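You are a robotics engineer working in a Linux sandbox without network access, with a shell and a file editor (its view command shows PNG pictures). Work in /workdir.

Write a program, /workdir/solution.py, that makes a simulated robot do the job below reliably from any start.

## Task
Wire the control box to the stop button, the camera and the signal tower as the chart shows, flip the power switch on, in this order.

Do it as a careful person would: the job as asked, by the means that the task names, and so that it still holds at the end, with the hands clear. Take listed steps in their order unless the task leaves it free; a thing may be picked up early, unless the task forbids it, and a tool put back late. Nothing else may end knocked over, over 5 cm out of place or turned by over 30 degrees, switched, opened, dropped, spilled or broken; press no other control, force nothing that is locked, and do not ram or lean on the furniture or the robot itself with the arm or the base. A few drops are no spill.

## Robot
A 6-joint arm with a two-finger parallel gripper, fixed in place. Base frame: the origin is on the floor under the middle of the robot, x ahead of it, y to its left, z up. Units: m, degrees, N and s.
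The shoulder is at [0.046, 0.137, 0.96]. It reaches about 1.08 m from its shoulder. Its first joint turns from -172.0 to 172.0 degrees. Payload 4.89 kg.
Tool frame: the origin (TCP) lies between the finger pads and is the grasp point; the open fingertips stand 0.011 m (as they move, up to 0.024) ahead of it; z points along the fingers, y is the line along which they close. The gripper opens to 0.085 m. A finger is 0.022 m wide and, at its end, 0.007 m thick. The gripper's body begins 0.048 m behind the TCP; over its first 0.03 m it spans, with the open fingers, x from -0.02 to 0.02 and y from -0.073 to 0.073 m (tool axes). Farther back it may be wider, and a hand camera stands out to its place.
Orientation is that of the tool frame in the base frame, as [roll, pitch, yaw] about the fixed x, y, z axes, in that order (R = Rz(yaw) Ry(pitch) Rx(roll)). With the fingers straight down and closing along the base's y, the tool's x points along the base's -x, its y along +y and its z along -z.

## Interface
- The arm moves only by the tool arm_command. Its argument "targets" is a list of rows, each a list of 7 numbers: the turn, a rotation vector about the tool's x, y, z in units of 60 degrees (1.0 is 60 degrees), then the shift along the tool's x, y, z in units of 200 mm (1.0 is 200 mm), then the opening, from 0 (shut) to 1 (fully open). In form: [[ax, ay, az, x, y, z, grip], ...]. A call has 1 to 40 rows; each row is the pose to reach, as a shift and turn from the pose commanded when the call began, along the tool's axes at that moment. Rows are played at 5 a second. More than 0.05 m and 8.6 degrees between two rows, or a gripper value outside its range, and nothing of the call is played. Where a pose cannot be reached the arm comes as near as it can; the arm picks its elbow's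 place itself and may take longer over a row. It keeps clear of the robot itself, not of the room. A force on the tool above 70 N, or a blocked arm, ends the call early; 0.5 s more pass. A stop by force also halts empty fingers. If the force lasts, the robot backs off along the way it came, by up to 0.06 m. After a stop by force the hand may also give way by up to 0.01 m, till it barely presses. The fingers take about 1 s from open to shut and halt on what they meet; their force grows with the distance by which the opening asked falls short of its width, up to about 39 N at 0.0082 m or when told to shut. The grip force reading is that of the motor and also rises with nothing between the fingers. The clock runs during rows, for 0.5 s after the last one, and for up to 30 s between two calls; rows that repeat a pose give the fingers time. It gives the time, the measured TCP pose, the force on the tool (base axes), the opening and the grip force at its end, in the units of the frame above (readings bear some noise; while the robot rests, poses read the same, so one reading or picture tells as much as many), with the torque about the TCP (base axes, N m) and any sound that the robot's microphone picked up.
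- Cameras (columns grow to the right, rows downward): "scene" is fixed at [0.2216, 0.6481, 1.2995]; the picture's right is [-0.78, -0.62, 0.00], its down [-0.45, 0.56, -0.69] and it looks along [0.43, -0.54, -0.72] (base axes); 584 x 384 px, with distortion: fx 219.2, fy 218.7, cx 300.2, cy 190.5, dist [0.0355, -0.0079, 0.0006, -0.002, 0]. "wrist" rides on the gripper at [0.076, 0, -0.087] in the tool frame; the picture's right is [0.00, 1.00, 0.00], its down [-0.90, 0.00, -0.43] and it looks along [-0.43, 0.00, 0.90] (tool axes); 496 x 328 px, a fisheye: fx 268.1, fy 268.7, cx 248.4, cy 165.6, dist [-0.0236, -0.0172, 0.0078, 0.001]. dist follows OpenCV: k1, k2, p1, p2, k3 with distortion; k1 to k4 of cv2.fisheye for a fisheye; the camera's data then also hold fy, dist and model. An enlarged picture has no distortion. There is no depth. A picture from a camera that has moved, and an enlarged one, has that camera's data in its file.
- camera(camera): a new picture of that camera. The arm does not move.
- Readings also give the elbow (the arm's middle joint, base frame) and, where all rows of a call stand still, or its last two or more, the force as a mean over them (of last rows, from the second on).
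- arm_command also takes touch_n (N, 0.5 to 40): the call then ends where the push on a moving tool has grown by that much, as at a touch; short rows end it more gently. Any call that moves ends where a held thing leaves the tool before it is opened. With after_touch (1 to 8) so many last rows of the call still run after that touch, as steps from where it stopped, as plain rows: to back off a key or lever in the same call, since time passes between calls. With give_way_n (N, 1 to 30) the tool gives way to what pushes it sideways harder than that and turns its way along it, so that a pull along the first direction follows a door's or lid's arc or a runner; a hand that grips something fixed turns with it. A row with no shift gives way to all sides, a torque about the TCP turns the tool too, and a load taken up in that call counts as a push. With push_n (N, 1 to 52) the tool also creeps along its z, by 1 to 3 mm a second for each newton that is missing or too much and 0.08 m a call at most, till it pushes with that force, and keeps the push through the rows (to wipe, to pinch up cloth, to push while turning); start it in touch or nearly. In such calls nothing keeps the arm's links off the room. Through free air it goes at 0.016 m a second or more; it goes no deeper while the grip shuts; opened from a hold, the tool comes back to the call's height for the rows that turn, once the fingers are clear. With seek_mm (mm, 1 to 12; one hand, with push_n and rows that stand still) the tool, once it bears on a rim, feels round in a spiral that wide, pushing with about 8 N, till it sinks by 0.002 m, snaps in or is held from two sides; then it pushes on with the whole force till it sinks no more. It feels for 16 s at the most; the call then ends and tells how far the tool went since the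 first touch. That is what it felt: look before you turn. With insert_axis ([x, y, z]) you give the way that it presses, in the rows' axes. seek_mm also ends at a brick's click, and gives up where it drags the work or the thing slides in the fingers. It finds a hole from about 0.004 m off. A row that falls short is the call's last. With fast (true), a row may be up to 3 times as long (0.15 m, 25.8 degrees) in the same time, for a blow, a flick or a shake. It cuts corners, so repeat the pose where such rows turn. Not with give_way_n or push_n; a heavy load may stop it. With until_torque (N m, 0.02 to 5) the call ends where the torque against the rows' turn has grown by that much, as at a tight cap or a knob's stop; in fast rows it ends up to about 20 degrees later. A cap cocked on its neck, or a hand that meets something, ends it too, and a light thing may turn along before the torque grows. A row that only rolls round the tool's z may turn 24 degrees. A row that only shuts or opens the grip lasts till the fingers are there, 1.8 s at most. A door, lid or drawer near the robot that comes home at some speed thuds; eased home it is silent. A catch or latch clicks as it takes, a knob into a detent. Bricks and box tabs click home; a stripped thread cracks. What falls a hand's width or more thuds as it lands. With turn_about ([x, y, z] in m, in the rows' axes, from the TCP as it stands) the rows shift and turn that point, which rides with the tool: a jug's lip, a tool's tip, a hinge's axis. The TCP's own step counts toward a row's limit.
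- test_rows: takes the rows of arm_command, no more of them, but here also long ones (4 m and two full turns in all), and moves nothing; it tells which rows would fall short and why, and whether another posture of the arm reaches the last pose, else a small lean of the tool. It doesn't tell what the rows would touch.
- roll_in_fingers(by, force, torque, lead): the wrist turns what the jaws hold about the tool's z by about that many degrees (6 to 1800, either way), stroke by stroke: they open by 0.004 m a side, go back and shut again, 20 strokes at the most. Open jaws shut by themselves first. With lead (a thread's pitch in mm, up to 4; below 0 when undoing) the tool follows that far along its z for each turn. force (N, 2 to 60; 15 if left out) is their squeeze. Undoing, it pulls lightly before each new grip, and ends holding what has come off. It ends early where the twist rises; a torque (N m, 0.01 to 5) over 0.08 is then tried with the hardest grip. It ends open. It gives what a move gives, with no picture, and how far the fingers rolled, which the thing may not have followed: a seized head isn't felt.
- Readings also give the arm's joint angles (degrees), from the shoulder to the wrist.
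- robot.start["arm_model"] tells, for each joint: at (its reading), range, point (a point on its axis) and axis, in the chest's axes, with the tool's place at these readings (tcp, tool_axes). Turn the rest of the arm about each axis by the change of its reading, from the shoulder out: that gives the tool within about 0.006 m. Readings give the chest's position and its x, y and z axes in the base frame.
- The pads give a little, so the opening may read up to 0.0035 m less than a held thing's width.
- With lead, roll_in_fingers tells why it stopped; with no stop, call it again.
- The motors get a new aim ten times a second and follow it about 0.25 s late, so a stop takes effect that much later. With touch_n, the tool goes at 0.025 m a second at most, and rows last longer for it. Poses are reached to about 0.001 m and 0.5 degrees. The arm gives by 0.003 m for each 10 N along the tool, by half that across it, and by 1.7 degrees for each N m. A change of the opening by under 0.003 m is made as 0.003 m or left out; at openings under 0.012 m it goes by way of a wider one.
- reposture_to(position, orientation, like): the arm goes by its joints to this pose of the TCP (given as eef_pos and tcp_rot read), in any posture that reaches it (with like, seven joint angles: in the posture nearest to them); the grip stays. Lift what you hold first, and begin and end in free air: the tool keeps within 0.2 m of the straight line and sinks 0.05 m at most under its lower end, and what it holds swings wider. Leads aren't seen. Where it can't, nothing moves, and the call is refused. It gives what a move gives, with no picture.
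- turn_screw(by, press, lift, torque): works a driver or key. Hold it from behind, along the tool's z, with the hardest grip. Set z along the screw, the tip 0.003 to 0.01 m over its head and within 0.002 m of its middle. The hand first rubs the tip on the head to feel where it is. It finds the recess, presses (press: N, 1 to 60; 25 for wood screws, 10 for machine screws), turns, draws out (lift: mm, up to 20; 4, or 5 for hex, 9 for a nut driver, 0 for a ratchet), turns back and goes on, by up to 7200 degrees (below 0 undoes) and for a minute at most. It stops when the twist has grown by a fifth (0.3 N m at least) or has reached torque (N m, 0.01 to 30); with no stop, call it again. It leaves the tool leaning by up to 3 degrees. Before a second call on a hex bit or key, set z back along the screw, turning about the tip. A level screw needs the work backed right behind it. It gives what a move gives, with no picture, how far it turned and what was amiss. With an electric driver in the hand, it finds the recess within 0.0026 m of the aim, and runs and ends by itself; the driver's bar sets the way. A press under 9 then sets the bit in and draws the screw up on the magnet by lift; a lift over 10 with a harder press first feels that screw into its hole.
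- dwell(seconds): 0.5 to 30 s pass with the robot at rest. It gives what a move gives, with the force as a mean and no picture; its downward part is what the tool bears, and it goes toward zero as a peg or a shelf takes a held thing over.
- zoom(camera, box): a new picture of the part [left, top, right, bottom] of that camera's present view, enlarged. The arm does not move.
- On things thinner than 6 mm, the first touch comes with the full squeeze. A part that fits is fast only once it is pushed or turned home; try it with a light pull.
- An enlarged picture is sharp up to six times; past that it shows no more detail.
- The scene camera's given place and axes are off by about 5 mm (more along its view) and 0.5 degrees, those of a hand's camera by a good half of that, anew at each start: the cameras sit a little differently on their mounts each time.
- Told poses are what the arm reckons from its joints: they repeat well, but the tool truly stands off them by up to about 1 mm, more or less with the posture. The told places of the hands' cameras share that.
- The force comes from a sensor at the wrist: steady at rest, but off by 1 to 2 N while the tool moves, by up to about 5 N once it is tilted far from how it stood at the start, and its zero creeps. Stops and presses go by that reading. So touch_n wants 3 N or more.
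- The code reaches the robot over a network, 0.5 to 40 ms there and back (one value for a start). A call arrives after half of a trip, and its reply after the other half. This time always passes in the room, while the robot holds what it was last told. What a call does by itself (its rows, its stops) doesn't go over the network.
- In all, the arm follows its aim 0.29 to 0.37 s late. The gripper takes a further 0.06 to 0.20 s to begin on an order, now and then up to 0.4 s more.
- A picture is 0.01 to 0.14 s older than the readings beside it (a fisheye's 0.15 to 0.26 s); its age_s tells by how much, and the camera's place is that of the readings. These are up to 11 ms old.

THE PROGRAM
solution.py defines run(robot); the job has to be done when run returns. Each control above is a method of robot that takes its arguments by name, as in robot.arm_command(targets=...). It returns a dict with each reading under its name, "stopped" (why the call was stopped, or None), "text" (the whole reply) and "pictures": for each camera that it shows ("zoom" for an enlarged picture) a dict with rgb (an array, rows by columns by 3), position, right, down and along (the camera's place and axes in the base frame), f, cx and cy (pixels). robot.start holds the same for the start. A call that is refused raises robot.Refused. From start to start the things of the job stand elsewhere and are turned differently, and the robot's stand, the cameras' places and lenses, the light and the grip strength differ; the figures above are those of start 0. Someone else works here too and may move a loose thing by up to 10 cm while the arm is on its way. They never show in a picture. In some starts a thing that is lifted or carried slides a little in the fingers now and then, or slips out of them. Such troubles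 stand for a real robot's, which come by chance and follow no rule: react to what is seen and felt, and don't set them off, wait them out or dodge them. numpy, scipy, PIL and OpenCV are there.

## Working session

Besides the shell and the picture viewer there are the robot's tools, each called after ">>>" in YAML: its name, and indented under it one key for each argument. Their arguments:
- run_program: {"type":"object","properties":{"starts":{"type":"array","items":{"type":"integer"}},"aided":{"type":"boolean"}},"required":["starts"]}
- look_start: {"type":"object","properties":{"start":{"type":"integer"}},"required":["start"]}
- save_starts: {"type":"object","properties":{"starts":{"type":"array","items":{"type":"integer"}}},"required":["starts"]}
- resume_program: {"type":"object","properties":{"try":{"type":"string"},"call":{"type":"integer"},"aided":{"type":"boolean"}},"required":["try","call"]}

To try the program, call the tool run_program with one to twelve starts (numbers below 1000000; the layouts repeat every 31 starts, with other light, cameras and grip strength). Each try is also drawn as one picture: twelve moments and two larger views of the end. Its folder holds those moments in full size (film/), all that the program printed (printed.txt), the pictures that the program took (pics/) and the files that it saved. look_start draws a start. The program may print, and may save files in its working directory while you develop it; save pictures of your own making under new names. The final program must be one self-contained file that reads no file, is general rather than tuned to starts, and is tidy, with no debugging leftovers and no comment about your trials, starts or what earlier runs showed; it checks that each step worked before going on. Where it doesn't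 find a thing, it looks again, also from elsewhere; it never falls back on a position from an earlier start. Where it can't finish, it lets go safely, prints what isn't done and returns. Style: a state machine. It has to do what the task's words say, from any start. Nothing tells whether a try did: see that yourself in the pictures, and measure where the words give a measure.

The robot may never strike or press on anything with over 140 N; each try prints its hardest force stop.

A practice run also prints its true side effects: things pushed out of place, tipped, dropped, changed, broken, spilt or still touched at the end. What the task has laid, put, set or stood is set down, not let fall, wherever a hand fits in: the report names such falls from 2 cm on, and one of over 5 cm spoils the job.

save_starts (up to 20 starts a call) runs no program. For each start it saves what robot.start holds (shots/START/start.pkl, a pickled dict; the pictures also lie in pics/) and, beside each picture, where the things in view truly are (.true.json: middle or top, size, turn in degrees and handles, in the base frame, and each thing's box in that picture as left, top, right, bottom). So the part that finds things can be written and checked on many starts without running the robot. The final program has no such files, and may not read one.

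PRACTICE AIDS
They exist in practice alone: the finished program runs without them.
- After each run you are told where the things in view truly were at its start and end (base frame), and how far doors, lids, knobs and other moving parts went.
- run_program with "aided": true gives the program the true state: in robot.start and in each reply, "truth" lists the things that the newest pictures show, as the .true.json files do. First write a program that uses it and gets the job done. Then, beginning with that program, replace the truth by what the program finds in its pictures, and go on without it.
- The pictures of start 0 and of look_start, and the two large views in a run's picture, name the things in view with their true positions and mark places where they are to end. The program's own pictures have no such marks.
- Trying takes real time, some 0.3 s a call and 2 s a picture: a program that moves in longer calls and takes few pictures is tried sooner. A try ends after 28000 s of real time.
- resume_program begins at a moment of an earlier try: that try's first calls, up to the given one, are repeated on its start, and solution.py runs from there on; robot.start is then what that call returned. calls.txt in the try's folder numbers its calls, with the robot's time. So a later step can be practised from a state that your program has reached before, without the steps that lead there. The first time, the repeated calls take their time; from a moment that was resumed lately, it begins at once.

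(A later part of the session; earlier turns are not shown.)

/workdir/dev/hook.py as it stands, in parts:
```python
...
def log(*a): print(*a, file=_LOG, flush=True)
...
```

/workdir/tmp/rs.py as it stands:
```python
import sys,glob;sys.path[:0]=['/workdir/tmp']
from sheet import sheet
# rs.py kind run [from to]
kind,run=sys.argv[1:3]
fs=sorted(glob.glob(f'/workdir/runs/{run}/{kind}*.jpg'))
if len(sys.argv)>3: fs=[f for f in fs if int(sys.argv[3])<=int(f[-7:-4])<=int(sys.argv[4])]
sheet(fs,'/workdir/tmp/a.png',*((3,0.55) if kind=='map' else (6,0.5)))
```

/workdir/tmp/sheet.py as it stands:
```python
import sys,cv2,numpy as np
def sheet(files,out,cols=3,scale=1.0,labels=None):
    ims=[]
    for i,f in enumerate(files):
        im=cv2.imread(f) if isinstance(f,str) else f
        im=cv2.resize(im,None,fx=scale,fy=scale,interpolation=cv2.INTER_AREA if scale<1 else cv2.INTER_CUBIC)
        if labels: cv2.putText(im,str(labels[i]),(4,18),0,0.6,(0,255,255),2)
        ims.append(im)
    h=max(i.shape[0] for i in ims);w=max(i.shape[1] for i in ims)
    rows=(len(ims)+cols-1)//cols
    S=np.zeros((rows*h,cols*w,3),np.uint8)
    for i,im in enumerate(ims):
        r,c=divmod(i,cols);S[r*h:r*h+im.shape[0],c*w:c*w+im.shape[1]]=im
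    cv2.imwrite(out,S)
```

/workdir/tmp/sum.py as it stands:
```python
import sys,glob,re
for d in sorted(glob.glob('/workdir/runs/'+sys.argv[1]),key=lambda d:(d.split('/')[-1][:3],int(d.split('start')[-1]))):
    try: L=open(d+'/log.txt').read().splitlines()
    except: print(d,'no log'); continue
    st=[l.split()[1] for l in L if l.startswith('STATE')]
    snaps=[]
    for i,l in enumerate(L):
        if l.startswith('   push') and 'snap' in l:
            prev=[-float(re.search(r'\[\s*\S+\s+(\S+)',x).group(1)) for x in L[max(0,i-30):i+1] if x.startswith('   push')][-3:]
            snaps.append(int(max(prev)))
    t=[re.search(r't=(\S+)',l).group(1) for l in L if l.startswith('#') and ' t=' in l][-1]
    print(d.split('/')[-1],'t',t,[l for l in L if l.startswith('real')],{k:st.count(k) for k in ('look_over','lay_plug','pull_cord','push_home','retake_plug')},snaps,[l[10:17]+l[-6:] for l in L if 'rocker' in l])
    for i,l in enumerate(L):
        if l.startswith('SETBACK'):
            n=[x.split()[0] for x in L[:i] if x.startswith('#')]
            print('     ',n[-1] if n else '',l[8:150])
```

>>> run_program:
  starts: [34,36,40,42,44,45,46,50,55,56,60,61]

```text
start 34: the program ran to its end; ended at 640 s after 266 calls; force stops 0; side effects: none; picture: runs/022_start34/film.png
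truly, at the start (base frame, m): red lead middle [0.433, 0.649, 0.743]; red plug middle [0.256, 0.669, 0.748], turned 83.0 degrees; red plug middle [0.609, 0.627, 0.748], turned -97.0 degrees; blue lead middle [0.487, 0.542, 0.743]; blue plug middle [0.284, 0.572, 0.746], turned 81.0 degrees; blue plug middle [0.689, 0.511, 0.746], turned -99.0 degrees; yellow lead middle [0.542, 0.452, 0.743]; yellow plug middle [0.309, 0.456, 0.747], turned 88.0 degrees; yellow plug middle [0.774, 0.442, 0.747], turned -92.0 degrees; power switch middle [0.445, 0.732, 0.816], turned to -10.0 degrees (shut -10.0, open 10.0)
truly, at the end (base frame, m): red lead middle [0.249, 0.586, 0.764]; red plug middle [0.18, 0.68, 0.78], turned -1.0 degrees; red plug middle [0.305, 0.68, 0.78], turned 2.0 degrees; blue lead middle [0.505, 0.58, 0.76]; blue plug middle [0.406, 0.681, 0.78], turned 0.0 degrees; blue plug middle [0.585, 0.681, 0.78], turned 0.0 degrees; yellow lead middle [0.589, 0.572, 0.758]; yellow plug middle [0.455, 0.679, 0.78], turned 0.0 degrees; yellow plug middle [0.71, 0.679, 0.78], turned -1.0 degrees; power switch middle [0.445, 0.732, 0.816], turned to 10.0 degrees (shut -10.0, open 10.0); wiring chart middle [0.506, 0.947, 0.873], turned -3.0 degrees
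truly, parts that move: power switch turns from -10 (shut) to 10 (open) degrees: -10 at the start, -10 to 10 on the way, 10 at the end
All three leads are wired and the power is on.

start 36: the program ran to its end; ended at 1653 s after 481 calls; force stops 0; side effects: none; picture: runs/022_start36/film.png
truly, at the start (base frame, m): red lead middle [0.663, 0.189, 0.743]; red plug middle [0.522, 0.297, 0.748], turned 52.0 degrees; red plug middle [0.801, 0.079, 0.748], turned -132.0 degrees; blue lead middle [0.717, 0.065, 0.744]; blue plug middle [0.624, 0.248, 0.749], turned 23.0 degrees; blue plug middle [0.818, -0.111, 0.746], turned -153.0 degrees; yellow lead middle [0.66, 0.103, 0.744]; yellow plug middle [0.457, 0.218, 0.747], turned 61.0 degrees; yellow plug middle [0.866, -0.003, 0.747], turned -117.0 degrees; power switch middle [0.797, 0.168, 0.816], turned to -10.0 degrees (shut -10.0, open 10.0)
truly, at the end (base frame, m): red lead middle [0.448, 0.315, 0.728]; red plug middle [0.572, 0.318, 0.78], turned 133.0 degrees; blue lead middle [0.779, -0.051, 0.743]; blue plug middle [0.681, 0.129, 0.746], turned 28.0 degrees; blue plug middle [0.898, -0.213, 0.746], turned -135.0 degrees; yellow lead middle [0.724, -0.13, 0.743]; yellow plug middle [0.587, 0.058, 0.748], turned 35.0 degrees; yellow plug middle [0.876, -0.303, 0.748], turned -135.0 degrees; power switch middle [0.797, 0.168, 0.816], turned to -10.0 degrees (shut -10.0, open 10.0); wiring chart middle [0.972, 0.24, 0.873], turned -39.0 degrees
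truly, parts that move: power switch turns from -10 (shut) to 10 (open) degrees: -10 at the start, -10 to -10 on the way, -10 at the end
choose: a red plug is not in sight
choose: a red plug is not in sight
hover_over_plug: the red plug is not where it was seen
hover_over_plug: the red plug is not where it was seen
pull_cord: the fingers came down on something
pull_cord: the fingers did not get the red cord
pull_cord: the fingers came down on something
pull_cord: the fingers came down on something
look_over: something holds the hand back
hover_over_plug: the red plug is not where it was seen
hover_over_plug: the red plug is not where it was seen
pull_cord: the fingers did not get the red cord
pull_cord: the fingers did not get the red cord
hover_over_plug: the red plug is not where it was seen
pull_cord: the fingers did not get the red cord
plan_grasp: there is no room to take the red lead
hover_over_plug: the red plug is not where it was seen
hover_over_plug: the red plug is not where it was seen
hover_over_plug: the red plug is not where it was seen
pull_cord: the fingers did not get the red cord
pull_cord: the fingers did not get the red cord
pull_cord: the fingers did not get the red cord
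pull_cord: the fingers did not get the red cord
plan_grasp: there is no room to take the red lead
hover_over_plug: the red plug is not where it was seen
hover_over_plug: the red plug is not where it was seen
hover_over_plug: the red plug is not where it was seen
hover_over_plug: the red plug is not where it was seen
pull_cord: the fingers did not get the red cord
pull_cord: the fingers did not get the red cord
plan_grasp: there is no room to take the red lead
hover_over_plug: the red plug is not where it was seen
hover_over_plug: the red plug is not where it was seen
hover_over_plug: the red plug is not where it was seen
pull_cord: the fingers did not get the red cord
pull_cord: the fingers did not get the red cord
hover_over_plug: the red plug is not where it was seen
plan_grasp: there is no room to take the red lead
hover_over_plug: the red plug is not where it was seen
hover_over_plug: the red plug is not where it was seen
Not done: the red lead is not in STOP; the blue lead is not in CAM; the blue lead is not in NET; the yellow lead is not in LAMP; the yellow lead is not in IN; the power is not on

start 40: the program ran to its end; ended at 632 s after 271 calls; force stops 0; side effects: none; picture: runs/022_start40/film.png
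truly, at the start (base frame, m): red lead middle [0.297, 0.667, 0.745]; red plug middle [0.118, 0.679, 0.747], turned 85.0 degrees; red plug middle [0.475, 0.664, 0.748], turned -90.0 degrees; blue lead middle [0.469, 0.634, 0.743]; blue plug middle [0.274, 0.697, 0.746], turned 72.0 degrees; blue plug middle [0.663, 0.569, 0.746], turned -108.0 degrees; yellow lead middle [0.34, 0.607, 0.743]; yellow plug middle [0.11, 0.574, 0.747], turned 97.0 degrees; yellow plug middle [0.571, 0.635, 0.748], turned -83.0 degrees; power switch middle [0.395, 0.782, 0.816], turned to -10.0 degrees (shut -10.0, open 10.0)
truly, at the end (base frame, m): red lead middle [0.204, 0.639, 0.76]; red plug middle [0.13, 0.73, 0.78], turned 0.0 degrees; red plug middle [0.255, 0.73, 0.78], turned 0.0 degrees; blue lead middle [0.455, 0.63, 0.759]; blue plug middle [0.355, 0.731, 0.78], turned 0.0 degrees; blue plug middle [0.535, 0.731, 0.78], turned 0.0 degrees; yellow lead middle [0.539, 0.623, 0.759]; yellow plug middle [0.405, 0.729, 0.78], turned 0.0 degrees; yellow plug middle [0.66, 0.729, 0.78], turned 0.0 degrees; power switch middle [0.395, 0.782, 0.816], turned to 10.0 degrees (shut -10.0, open 10.0); wiring chart middle [0.329, 0.985, 0.873], turned -3.0 degrees
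truly, parts that move: power switch turns from -10 (shut) to 10 (open) degrees: -10 at the start, -10 to 10 on the way, 10 at the end
All three leads are wired and the power is on.

start 42: the program ran to its end; ended at 591 s after 252 calls; force stops 0; side effects: none; picture: runs/022_start42/film.png
truly, at the start (base frame, m): red lead middle [0.699, 0.115, 0.743]; red plug middle [0.552, 0.215, 0.748], turned 56.0 degrees; red plug middle [0.846, 0.015, 0.748], turned -124.0 degrees; blue lead middle [0.725, -0.059, 0.743]; blue plug middle [0.596, 0.1, 0.746], turned 39.0 degrees; blue plug middle [0.853, -0.218, 0.746], turned -141.0 degrees; yellow lead middle [0.641, -0.06, 0.743]; yellow plug middle [0.477, 0.106, 0.747], turned 44.0 degrees; yellow plug middle [0.8, -0.229, 0.747], turned -136.0 degrees; power switch middle [0.868, 0.097, 0.816], turned to -10.0 degrees (shut -10.0, open 10.0)
truly, at the end (base frame, m): red lead middle [0.629, 0.132, 0.761]; red plug middle [0.643, 0.247, 0.78], turned -45.0 degrees; red plug middle [0.732, 0.159, 0.78], turned -45.0 degrees; blue lead middle [0.802, -0.052, 0.759]; blue plug middle [0.804, 0.089, 0.78], turned -45.0 degrees; blue plug middle [0.931, -0.038, 0.78], turned -45.0 degrees; yellow lead middle [0.857, -0.118, 0.758]; yellow plug middle [0.838, 0.053, 0.78], turned -45.0 degrees; yellow plug middle [1.018, -0.127, 0.78], turned -46.0 degrees; power switch middle [0.868, 0.097, 0.816], turned to 10.0 degrees (shut -10.0, open 10.0); wiring chart middle [0.918, 0.313, 0.873], turned -39.0 degrees
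truly, parts that move: power switch turns from -10 (shut) to 10 (open) degrees: -10 at the start, -10 to 10 on the way, 10 at the end
All three leads are wired and the power is on.

start 44: the program ran to its end; ended at 1422 s after 533 calls; force stops 0; side effects: none; picture: runs/022_start44/film.png
truly, at the start (base frame, m): red lead middle [0.521, 0.49, 0.743]; red plug middle [0.343, 0.48, 0.748], turned 93.0 degrees; red plug middle [0.698, 0.499, 0.748], turned -87.0 degrees; blue lead middle [0.507, 0.407, 0.743]; blue plug middle [0.303, 0.399, 0.746], turned 92.0 degrees; blue plug middle [0.711, 0.412, 0.751], turned -86.0 degrees; yellow lead middle [0.702, 0.406, 0.743]; yellow plug middle [0.471, 0.377, 0.747], turned 96.0 degrees; yellow plug middle [0.934, 0.426, 0.747], turned -84.0 degrees; power switch middle [0.545, 0.632, 0.816], turned to -10.0 degrees (shut -10.0, open 10.0)
truly, at the end (base frame, m): red lead middle [0.353, 0.488, 0.761]; red plug middle [0.28, 0.58, 0.78], turned 0.0 degrees; red plug middle [0.405, 0.58, 0.78], turned 0.0 degrees; blue lead middle [0.604, 0.48, 0.759]; blue plug middle [0.505, 0.581, 0.78], turned 0.0 degrees; blue plug middle [0.685, 0.581, 0.78], turned 0.0 degrees; yellow lead middle [0.665, 0.524, 0.759]; yellow plug middle [0.555, 0.58, 0.78], turned 0.0 degrees; yellow plug middle [0.81, 0.58, 0.78], turned 4.0 degrees; power switch middle [0.545, 0.632, 0.816], turned to 10.0 degrees (shut -10.0, open 10.0); wiring chart middle [0.452, 0.857, 0.873], turned 2.0 degrees
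truly, parts that move: power switch turns from -10 (shut) to 10 (open) degrees: -10 at the start, -10 to 10 on the way, 10 at the end
pull_cord: the fingers came down on something
pull_cord: the fingers came down on something
pull_cord: the fingers came down on something
pull_cord: the fingers came down on something
plan_grasp: there is no room to take the blue lead
pull_cord: the fingers came down on something
pull_cord: the fingers came down on something
pull_cord: the fingers came down on something
pull_cord: the fingers came down on something
pull_cord: the fingers came down on something
pull_cord: the fingers came down on something
pull_cord: the fingers came down on something
choose: a yellow plug is not in sight
choose: a yellow plug is not in sight
All three leads are wired and the power is on.

start 45: the program ran to its end; ended at 809 s after 334 calls; force stops 0; side effects: none; picture: runs/022_start45/film.png
truly, at the start (base frame, m): red lead middle [0.46, 0.572, 0.743]; red plug middle [0.287, 0.531, 0.748], turned 103.0 degrees; blue lead middle [0.595, 0.527, 0.743]; blue plug middle [0.395, 0.482, 0.746], turned 102.0 degrees; yellow lead middle [0.6, 0.464, 0.743]; yellow plug middle [0.369, 0.437, 0.747], turned 96.0 degrees; power switch middle [0.545, 0.682, 0.816], turned to -10.0 degrees (shut -10.0, open 10.0)
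truly, at the end (base frame, m): red lead middle [0.353, 0.538, 0.761]; red plug middle [0.28, 0.629, 0.78], turned 0.0 degrees; red plug middle [0.405, 0.63, 0.78], turned 0.0 degrees; blue lead middle [0.612, 0.532, 0.757]; blue plug middle [0.506, 0.631, 0.78], turned 0.0 degrees; blue plug middle [0.685, 0.631, 0.78], turned 0.0 degrees; yellow lead middle [0.656, 0.539, 0.762]; yellow plug middle [0.555, 0.629, 0.781], turned 0.0 degrees; yellow plug middle [0.81, 0.629, 0.78], turned -179.0 degrees; power switch middle [0.545, 0.682, 0.816], turned to 10.0 degrees (shut -10.0, open 10.0); wiring chart middle [0.589, 0.869, 0.873], turned -10.0 degrees
truly, parts that move: power switch turns from -10 (shut) to 10 (open) degrees: -10 at the start, -10 to 10 on the way, 10 at the end
All three leads are wired and the power is on.

start 46: the program ran to its end; ended at 634 s after 267 calls; force stops 0; side effects: none; picture: runs/022_start46/film.png
truly, at the start (base frame, m): red lead middle [0.454, 0.623, 0.743]; red plug middle [0.276, 0.622, 0.748], turned 90.0 degrees; red plug middle [0.631, 0.622, 0.748], turned -90.0 degrees; blue lead middle [0.553, 0.534, 0.743]; blue plug middle [0.349, 0.556, 0.746], turned 84.0 degrees; blue plug middle [0.756, 0.511, 0.746], turned -97.0 degrees; yellow lead middle [0.623, 0.583, 0.744]; yellow plug middle [0.401, 0.512, 0.747], turned 107.0 degrees; yellow plug middle [0.846, 0.647, 0.747], turned -73.0 degrees; power switch middle [0.495, 0.732, 0.816], turned to -10.0 degrees (shut -10.0, open 10.0)
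truly, at the end (base frame, m): red lead middle [0.303, 0.588, 0.761]; red plug middle [0.23, 0.679, 0.78], turned 0.0 degrees; red plug middle [0.355, 0.679, 0.78], turned -1.0 degrees; blue lead middle [0.555, 0.58, 0.759]; blue plug middle [0.455, 0.681, 0.78], turned 0.0 degrees; blue plug middle [0.635, 0.681, 0.78], turned 0.0 degrees; yellow lead middle [0.638, 0.572, 0.758]; yellow plug middle [0.505, 0.679, 0.78], turned 0.0 degrees; yellow plug middle [0.76, 0.679, 0.78], turned -1.0 degrees; power switch middle [0.495, 0.732, 0.816], turned to 10.0 degrees (shut -10.0, open 10.0); wiring chart middle [0.548, 0.933, 0.873], turned 4.0 degrees
truly, parts that move: power switch turns from -10 (shut) to 10 (open) degrees: -10 at the start, -10 to 10 on the way, 10 at the end
All three leads are wired and the power is on.

start 50: the program ran to its end; ended at 640 s after 274 calls; force stops 0; side effects: none; picture: runs/022_start50/film.png
truly, at the start (base frame, m): red lead middle [0.416, 0.502, 0.745]; red plug middle [0.244, 0.458, 0.747], turned 95.0 degrees; red plug middle [0.568, 0.589, 0.748], turned -55.0 degrees; blue lead middle [0.455, 0.526, 0.743]; blue plug middle [0.254, 0.526, 0.746], turned 97.0 degrees; blue plug middle [0.657, 0.512, 0.746], turned -90.0 degrees; yellow lead middle [0.503, 0.559, 0.743]; yellow plug middle [0.271, 0.579, 0.747], turned 84.0 degrees; yellow plug middle [0.734, 0.532, 0.747], turned -96.0 degrees; power switch middle [0.495, 0.682, 0.816], turned to -10.0 degrees (shut -10.0, open 10.0)
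truly, at the end (base frame, m): red lead middle [0.303, 0.539, 0.76]; red plug middle [0.23, 0.63, 0.78], turned 0.0 degrees; red plug middle [0.355, 0.63, 0.78], turned 0.0 degrees; blue lead middle [0.555, 0.53, 0.759]; blue plug middle [0.455, 0.631, 0.78], turned 0.0 degrees; blue plug middle [0.635, 0.631, 0.78], turned 0.0 degrees; yellow lead middle [0.638, 0.523, 0.758]; yellow plug middle [0.505, 0.629, 0.78], turned 0.0 degrees; yellow plug middle [0.76, 0.629, 0.78], turned 0.0 degrees; power switch middle [0.495, 0.682, 0.816], turned to 10.0 degrees (shut -10.0, open 10.0); wiring chart middle [0.398, 0.875, 0.873], turned 11.0 degrees
truly, parts that move: power switch turns from -10 (shut) to 10 (open) degrees: -10 at the start, -10 to 10 on the way, 10 at the end
All three leads are wired and the power is on.

start 55: the program ran to its end; ended at 590 s after 255 calls; force stops 0; side effects: none; picture: runs/022_start55/film.png
truly, at the start (base frame, m): red lead middle [0.729, 0.429, 0.743]; red plug middle [0.723, 0.606, 0.748], turned 1.0 degrees; red plug middle [0.733, 0.251, 0.748], turned -179.0 degrees; blue lead middle [0.759, 0.161, 0.743]; blue plug middle [0.744, 0.365, 0.746], turned 4.0 degrees; blue plug middle [0.773, -0.043, 0.746], turned -176.0 degrees; yellow lead middle [0.678, 0.133, 0.743]; yellow plug middle [0.678, 0.365, 0.747], turned -1.0 degrees; yellow plug middle [0.671, -0.1, 0.747], turned 179.0 degrees; power switch middle [0.832, 0.305, 0.816], turned to -10.0 degrees (shut -10.0, open 10.0)
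truly, at the end (base frame, m): red lead middle [0.688, 0.496, 0.762]; red plug middle [0.78, 0.57, 0.78], turned -90.0 degrees; red plug middle [0.779, 0.445, 0.781], turned -91.0 degrees; blue lead middle [0.681, 0.243, 0.759]; blue plug middle [0.781, 0.345, 0.78], turned -90.0 degrees; blue plug middle [0.781, 0.165, 0.78], turned -90.0 degrees; yellow lead middle [0.672, 0.161, 0.758]; yellow plug middle [0.779, 0.295, 0.78], turned -89.0 degrees; yellow plug middle [0.78, 0.04, 0.78], turned -91.0 degrees; power switch middle [0.832, 0.305, 0.816], turned to 10.0 degrees (shut -10.0, open 10.0); wiring chart middle [1.053, 0.275, 0.873], turned -97.0 degrees
truly, parts that move: power switch turns from -10 (shut) to 10 (open) degrees: -10 at the start, -10 to 10 on the way, 10 at the end
All three leads are wired and the power is on.

start 56: the program ran to its end; ended at 665 s after 282 calls; force stops 0; side effects: none; picture: runs/022_start56/film.png
truly, at the start (base frame, m): red lead middle [0.867, -0.131, 0.743]; red plug middle [1.004, -0.018, 0.748], turned -51.0 degrees; red plug middle [0.729, -0.244, 0.748], turned 129.0 degrees; blue lead middle [0.626, -0.281, 0.743]; blue plug middle [0.716, -0.097, 0.746], turned -26.0 degrees; blue plug middle [0.536, -0.464, 0.746], turned 154.0 degrees; yellow lead middle [0.544, -0.244, 0.743]; yellow plug middle [0.676, -0.052, 0.747], turned -35.0 degrees; yellow plug middle [0.407, -0.432, 0.747], turned 145.0 degrees; power switch middle [0.804, -0.302, 0.816], turned to -10.0 degrees (shut -10.0, open 10.0)
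truly, at the end (base frame, m): red lead middle [0.851, -0.05, 0.771]; red plug middle [0.954, -0.077, 0.78], turned 45.0 degrees; red plug middle [0.866, -0.166, 0.78], turned 44.0 degrees; blue lead middle [0.655, -0.236, 0.76]; blue plug middle [0.797, -0.238, 0.78], turned -135.0 degrees; blue plug middle [0.669, -0.365, 0.78], turned -135.0 degrees; yellow lead middle [0.589, -0.291, 0.758]; yellow plug middle [0.76, -0.272, 0.78], turned -134.0 degrees; yellow plug middle [0.58, -0.452, 0.78], turned -135.0 degrees; power switch middle [0.804, -0.302, 0.816], turned to 10.0 degrees (shut -10.0, open 10.0); wiring chart middle [0.892, -0.483, 0.873], turned -140.0 degrees
truly, parts that move: power switch turns from -10 (shut) to 10 (open) degrees: -10 at the start, -10 to 10 on the way, 10 at the end
All three leads are wired and the power is on.

start 60: the program ran to its end; ended at 861 s after 355 calls; force stops 0; side effects: none; picture: runs/022_start60/film.png
truly, at the start (base frame, m): red lead middle [0.43, 0.615, 0.743]; red plug middle [0.253, 0.594, 0.748], turned 96.0 degrees; red plug middle [0.606, 0.634, 0.748], turned -84.0 degrees; blue lead middle [0.492, 0.649, 0.743]; blue plug middle [0.287, 0.643, 0.746], turned 92.0 degrees; blue plug middle [0.696, 0.654, 0.746], turned -88.0 degrees; yellow lead middle [0.633, 0.502, 0.743]; yellow plug middle [0.4, 0.515, 0.747], turned 86.0 degrees; yellow plug middle [0.865, 0.484, 0.747], turned -94.0 degrees; power switch middle [0.495, 0.732, 0.816], turned to -10.0 degrees (shut -10.0, open 10.0)
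truly, at the end (base frame, m): red lead middle [0.336, 0.617, 0.763]; red plug middle [0.231, 0.679, 0.78], turned 1.0 degrees; red plug middle [0.356, 0.679, 0.78], turned 1.0 degrees; blue lead middle [0.511, 0.613, 0.76]; blue plug middle [0.455, 0.681, 0.781], turned 0.0 degrees; blue plug middle [0.635, 0.681, 0.78], turned 0.0 degrees; yellow lead middle [0.641, 0.573, 0.758]; yellow plug middle [0.505, 0.679, 0.78], turned 1.0 degrees; yellow plug middle [0.76, 0.679, 0.78], turned -1.0 degrees; power switch middle [0.495, 0.732, 0.816], turned to 10.0 degrees (shut -10.0, open 10.0); wiring chart middle [0.577, 0.923, 0.873], turned 5.0 degrees
truly, parts that move: power switch turns from -10 (shut) to 10 (open) degrees: -10 at the start, -10 to 10 on the way, 10 at the end
pull_cord: the fingers came down on something
pull_cord: the fingers came down on something
pull_cord: the fingers came down on something
All three leads are wired and the power is on.

start 61: the program ran to its end; ended at 513 s after 233 calls; force stops 0; side effects: none; picture: runs/022_start61/film.png
truly, at the start (base frame, m): red lead middle [0.363, 0.588, 0.743]; red plug middle [0.185, 0.582, 0.748], turned 92.0 degrees; red plug middle [0.54, 0.594, 0.748], turned -88.0 degrees; blue lead middle [0.493, 0.499, 0.743]; blue plug middle [0.289, 0.487, 0.746], turned 93.0 degrees; blue plug middle [0.697, 0.509, 0.746], turned -87.0 degrees; yellow lead middle [0.469, 0.391, 0.743]; yellow plug middle [0.236, 0.394, 0.747], turned 89.0 degrees; yellow plug middle [0.702, 0.382, 0.747], turned -91.0 degrees; power switch middle [0.395, 0.683, 0.816], turned to -10.0 degrees (shut -10.0, open 10.0)
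truly, at the end (base frame, m): red lead middle [0.205, 0.539, 0.76]; red plug middle [0.13, 0.63, 0.78], turned 0.0 degrees; red plug middle [0.255, 0.63, 0.78], turned 0.0 degrees; blue lead middle [0.454, 0.53, 0.759]; blue plug middle [0.355, 0.631, 0.78], turned 0.0 degrees; blue plug middle [0.535, 0.631, 0.78], turned 0.0 degrees; yellow lead middle [0.539, 0.522, 0.758]; yellow plug middle [0.405, 0.63, 0.78], turned 0.0 degrees; yellow plug middle [0.66, 0.63, 0.78], turned 0.0 degrees; power switch middle [0.395, 0.683, 0.816], turned to 10.0 degrees (shut -10.0, open 10.0); wiring chart middle [0.365, 0.881, 0.873], turned 12.0 degrees
truly, parts that move: power switch turns from -10 (shut) to 10 (open) degrees: -10 at the start, -10 to 10 on the way, 10 at the end
All three leads are wired and the power is on.
```

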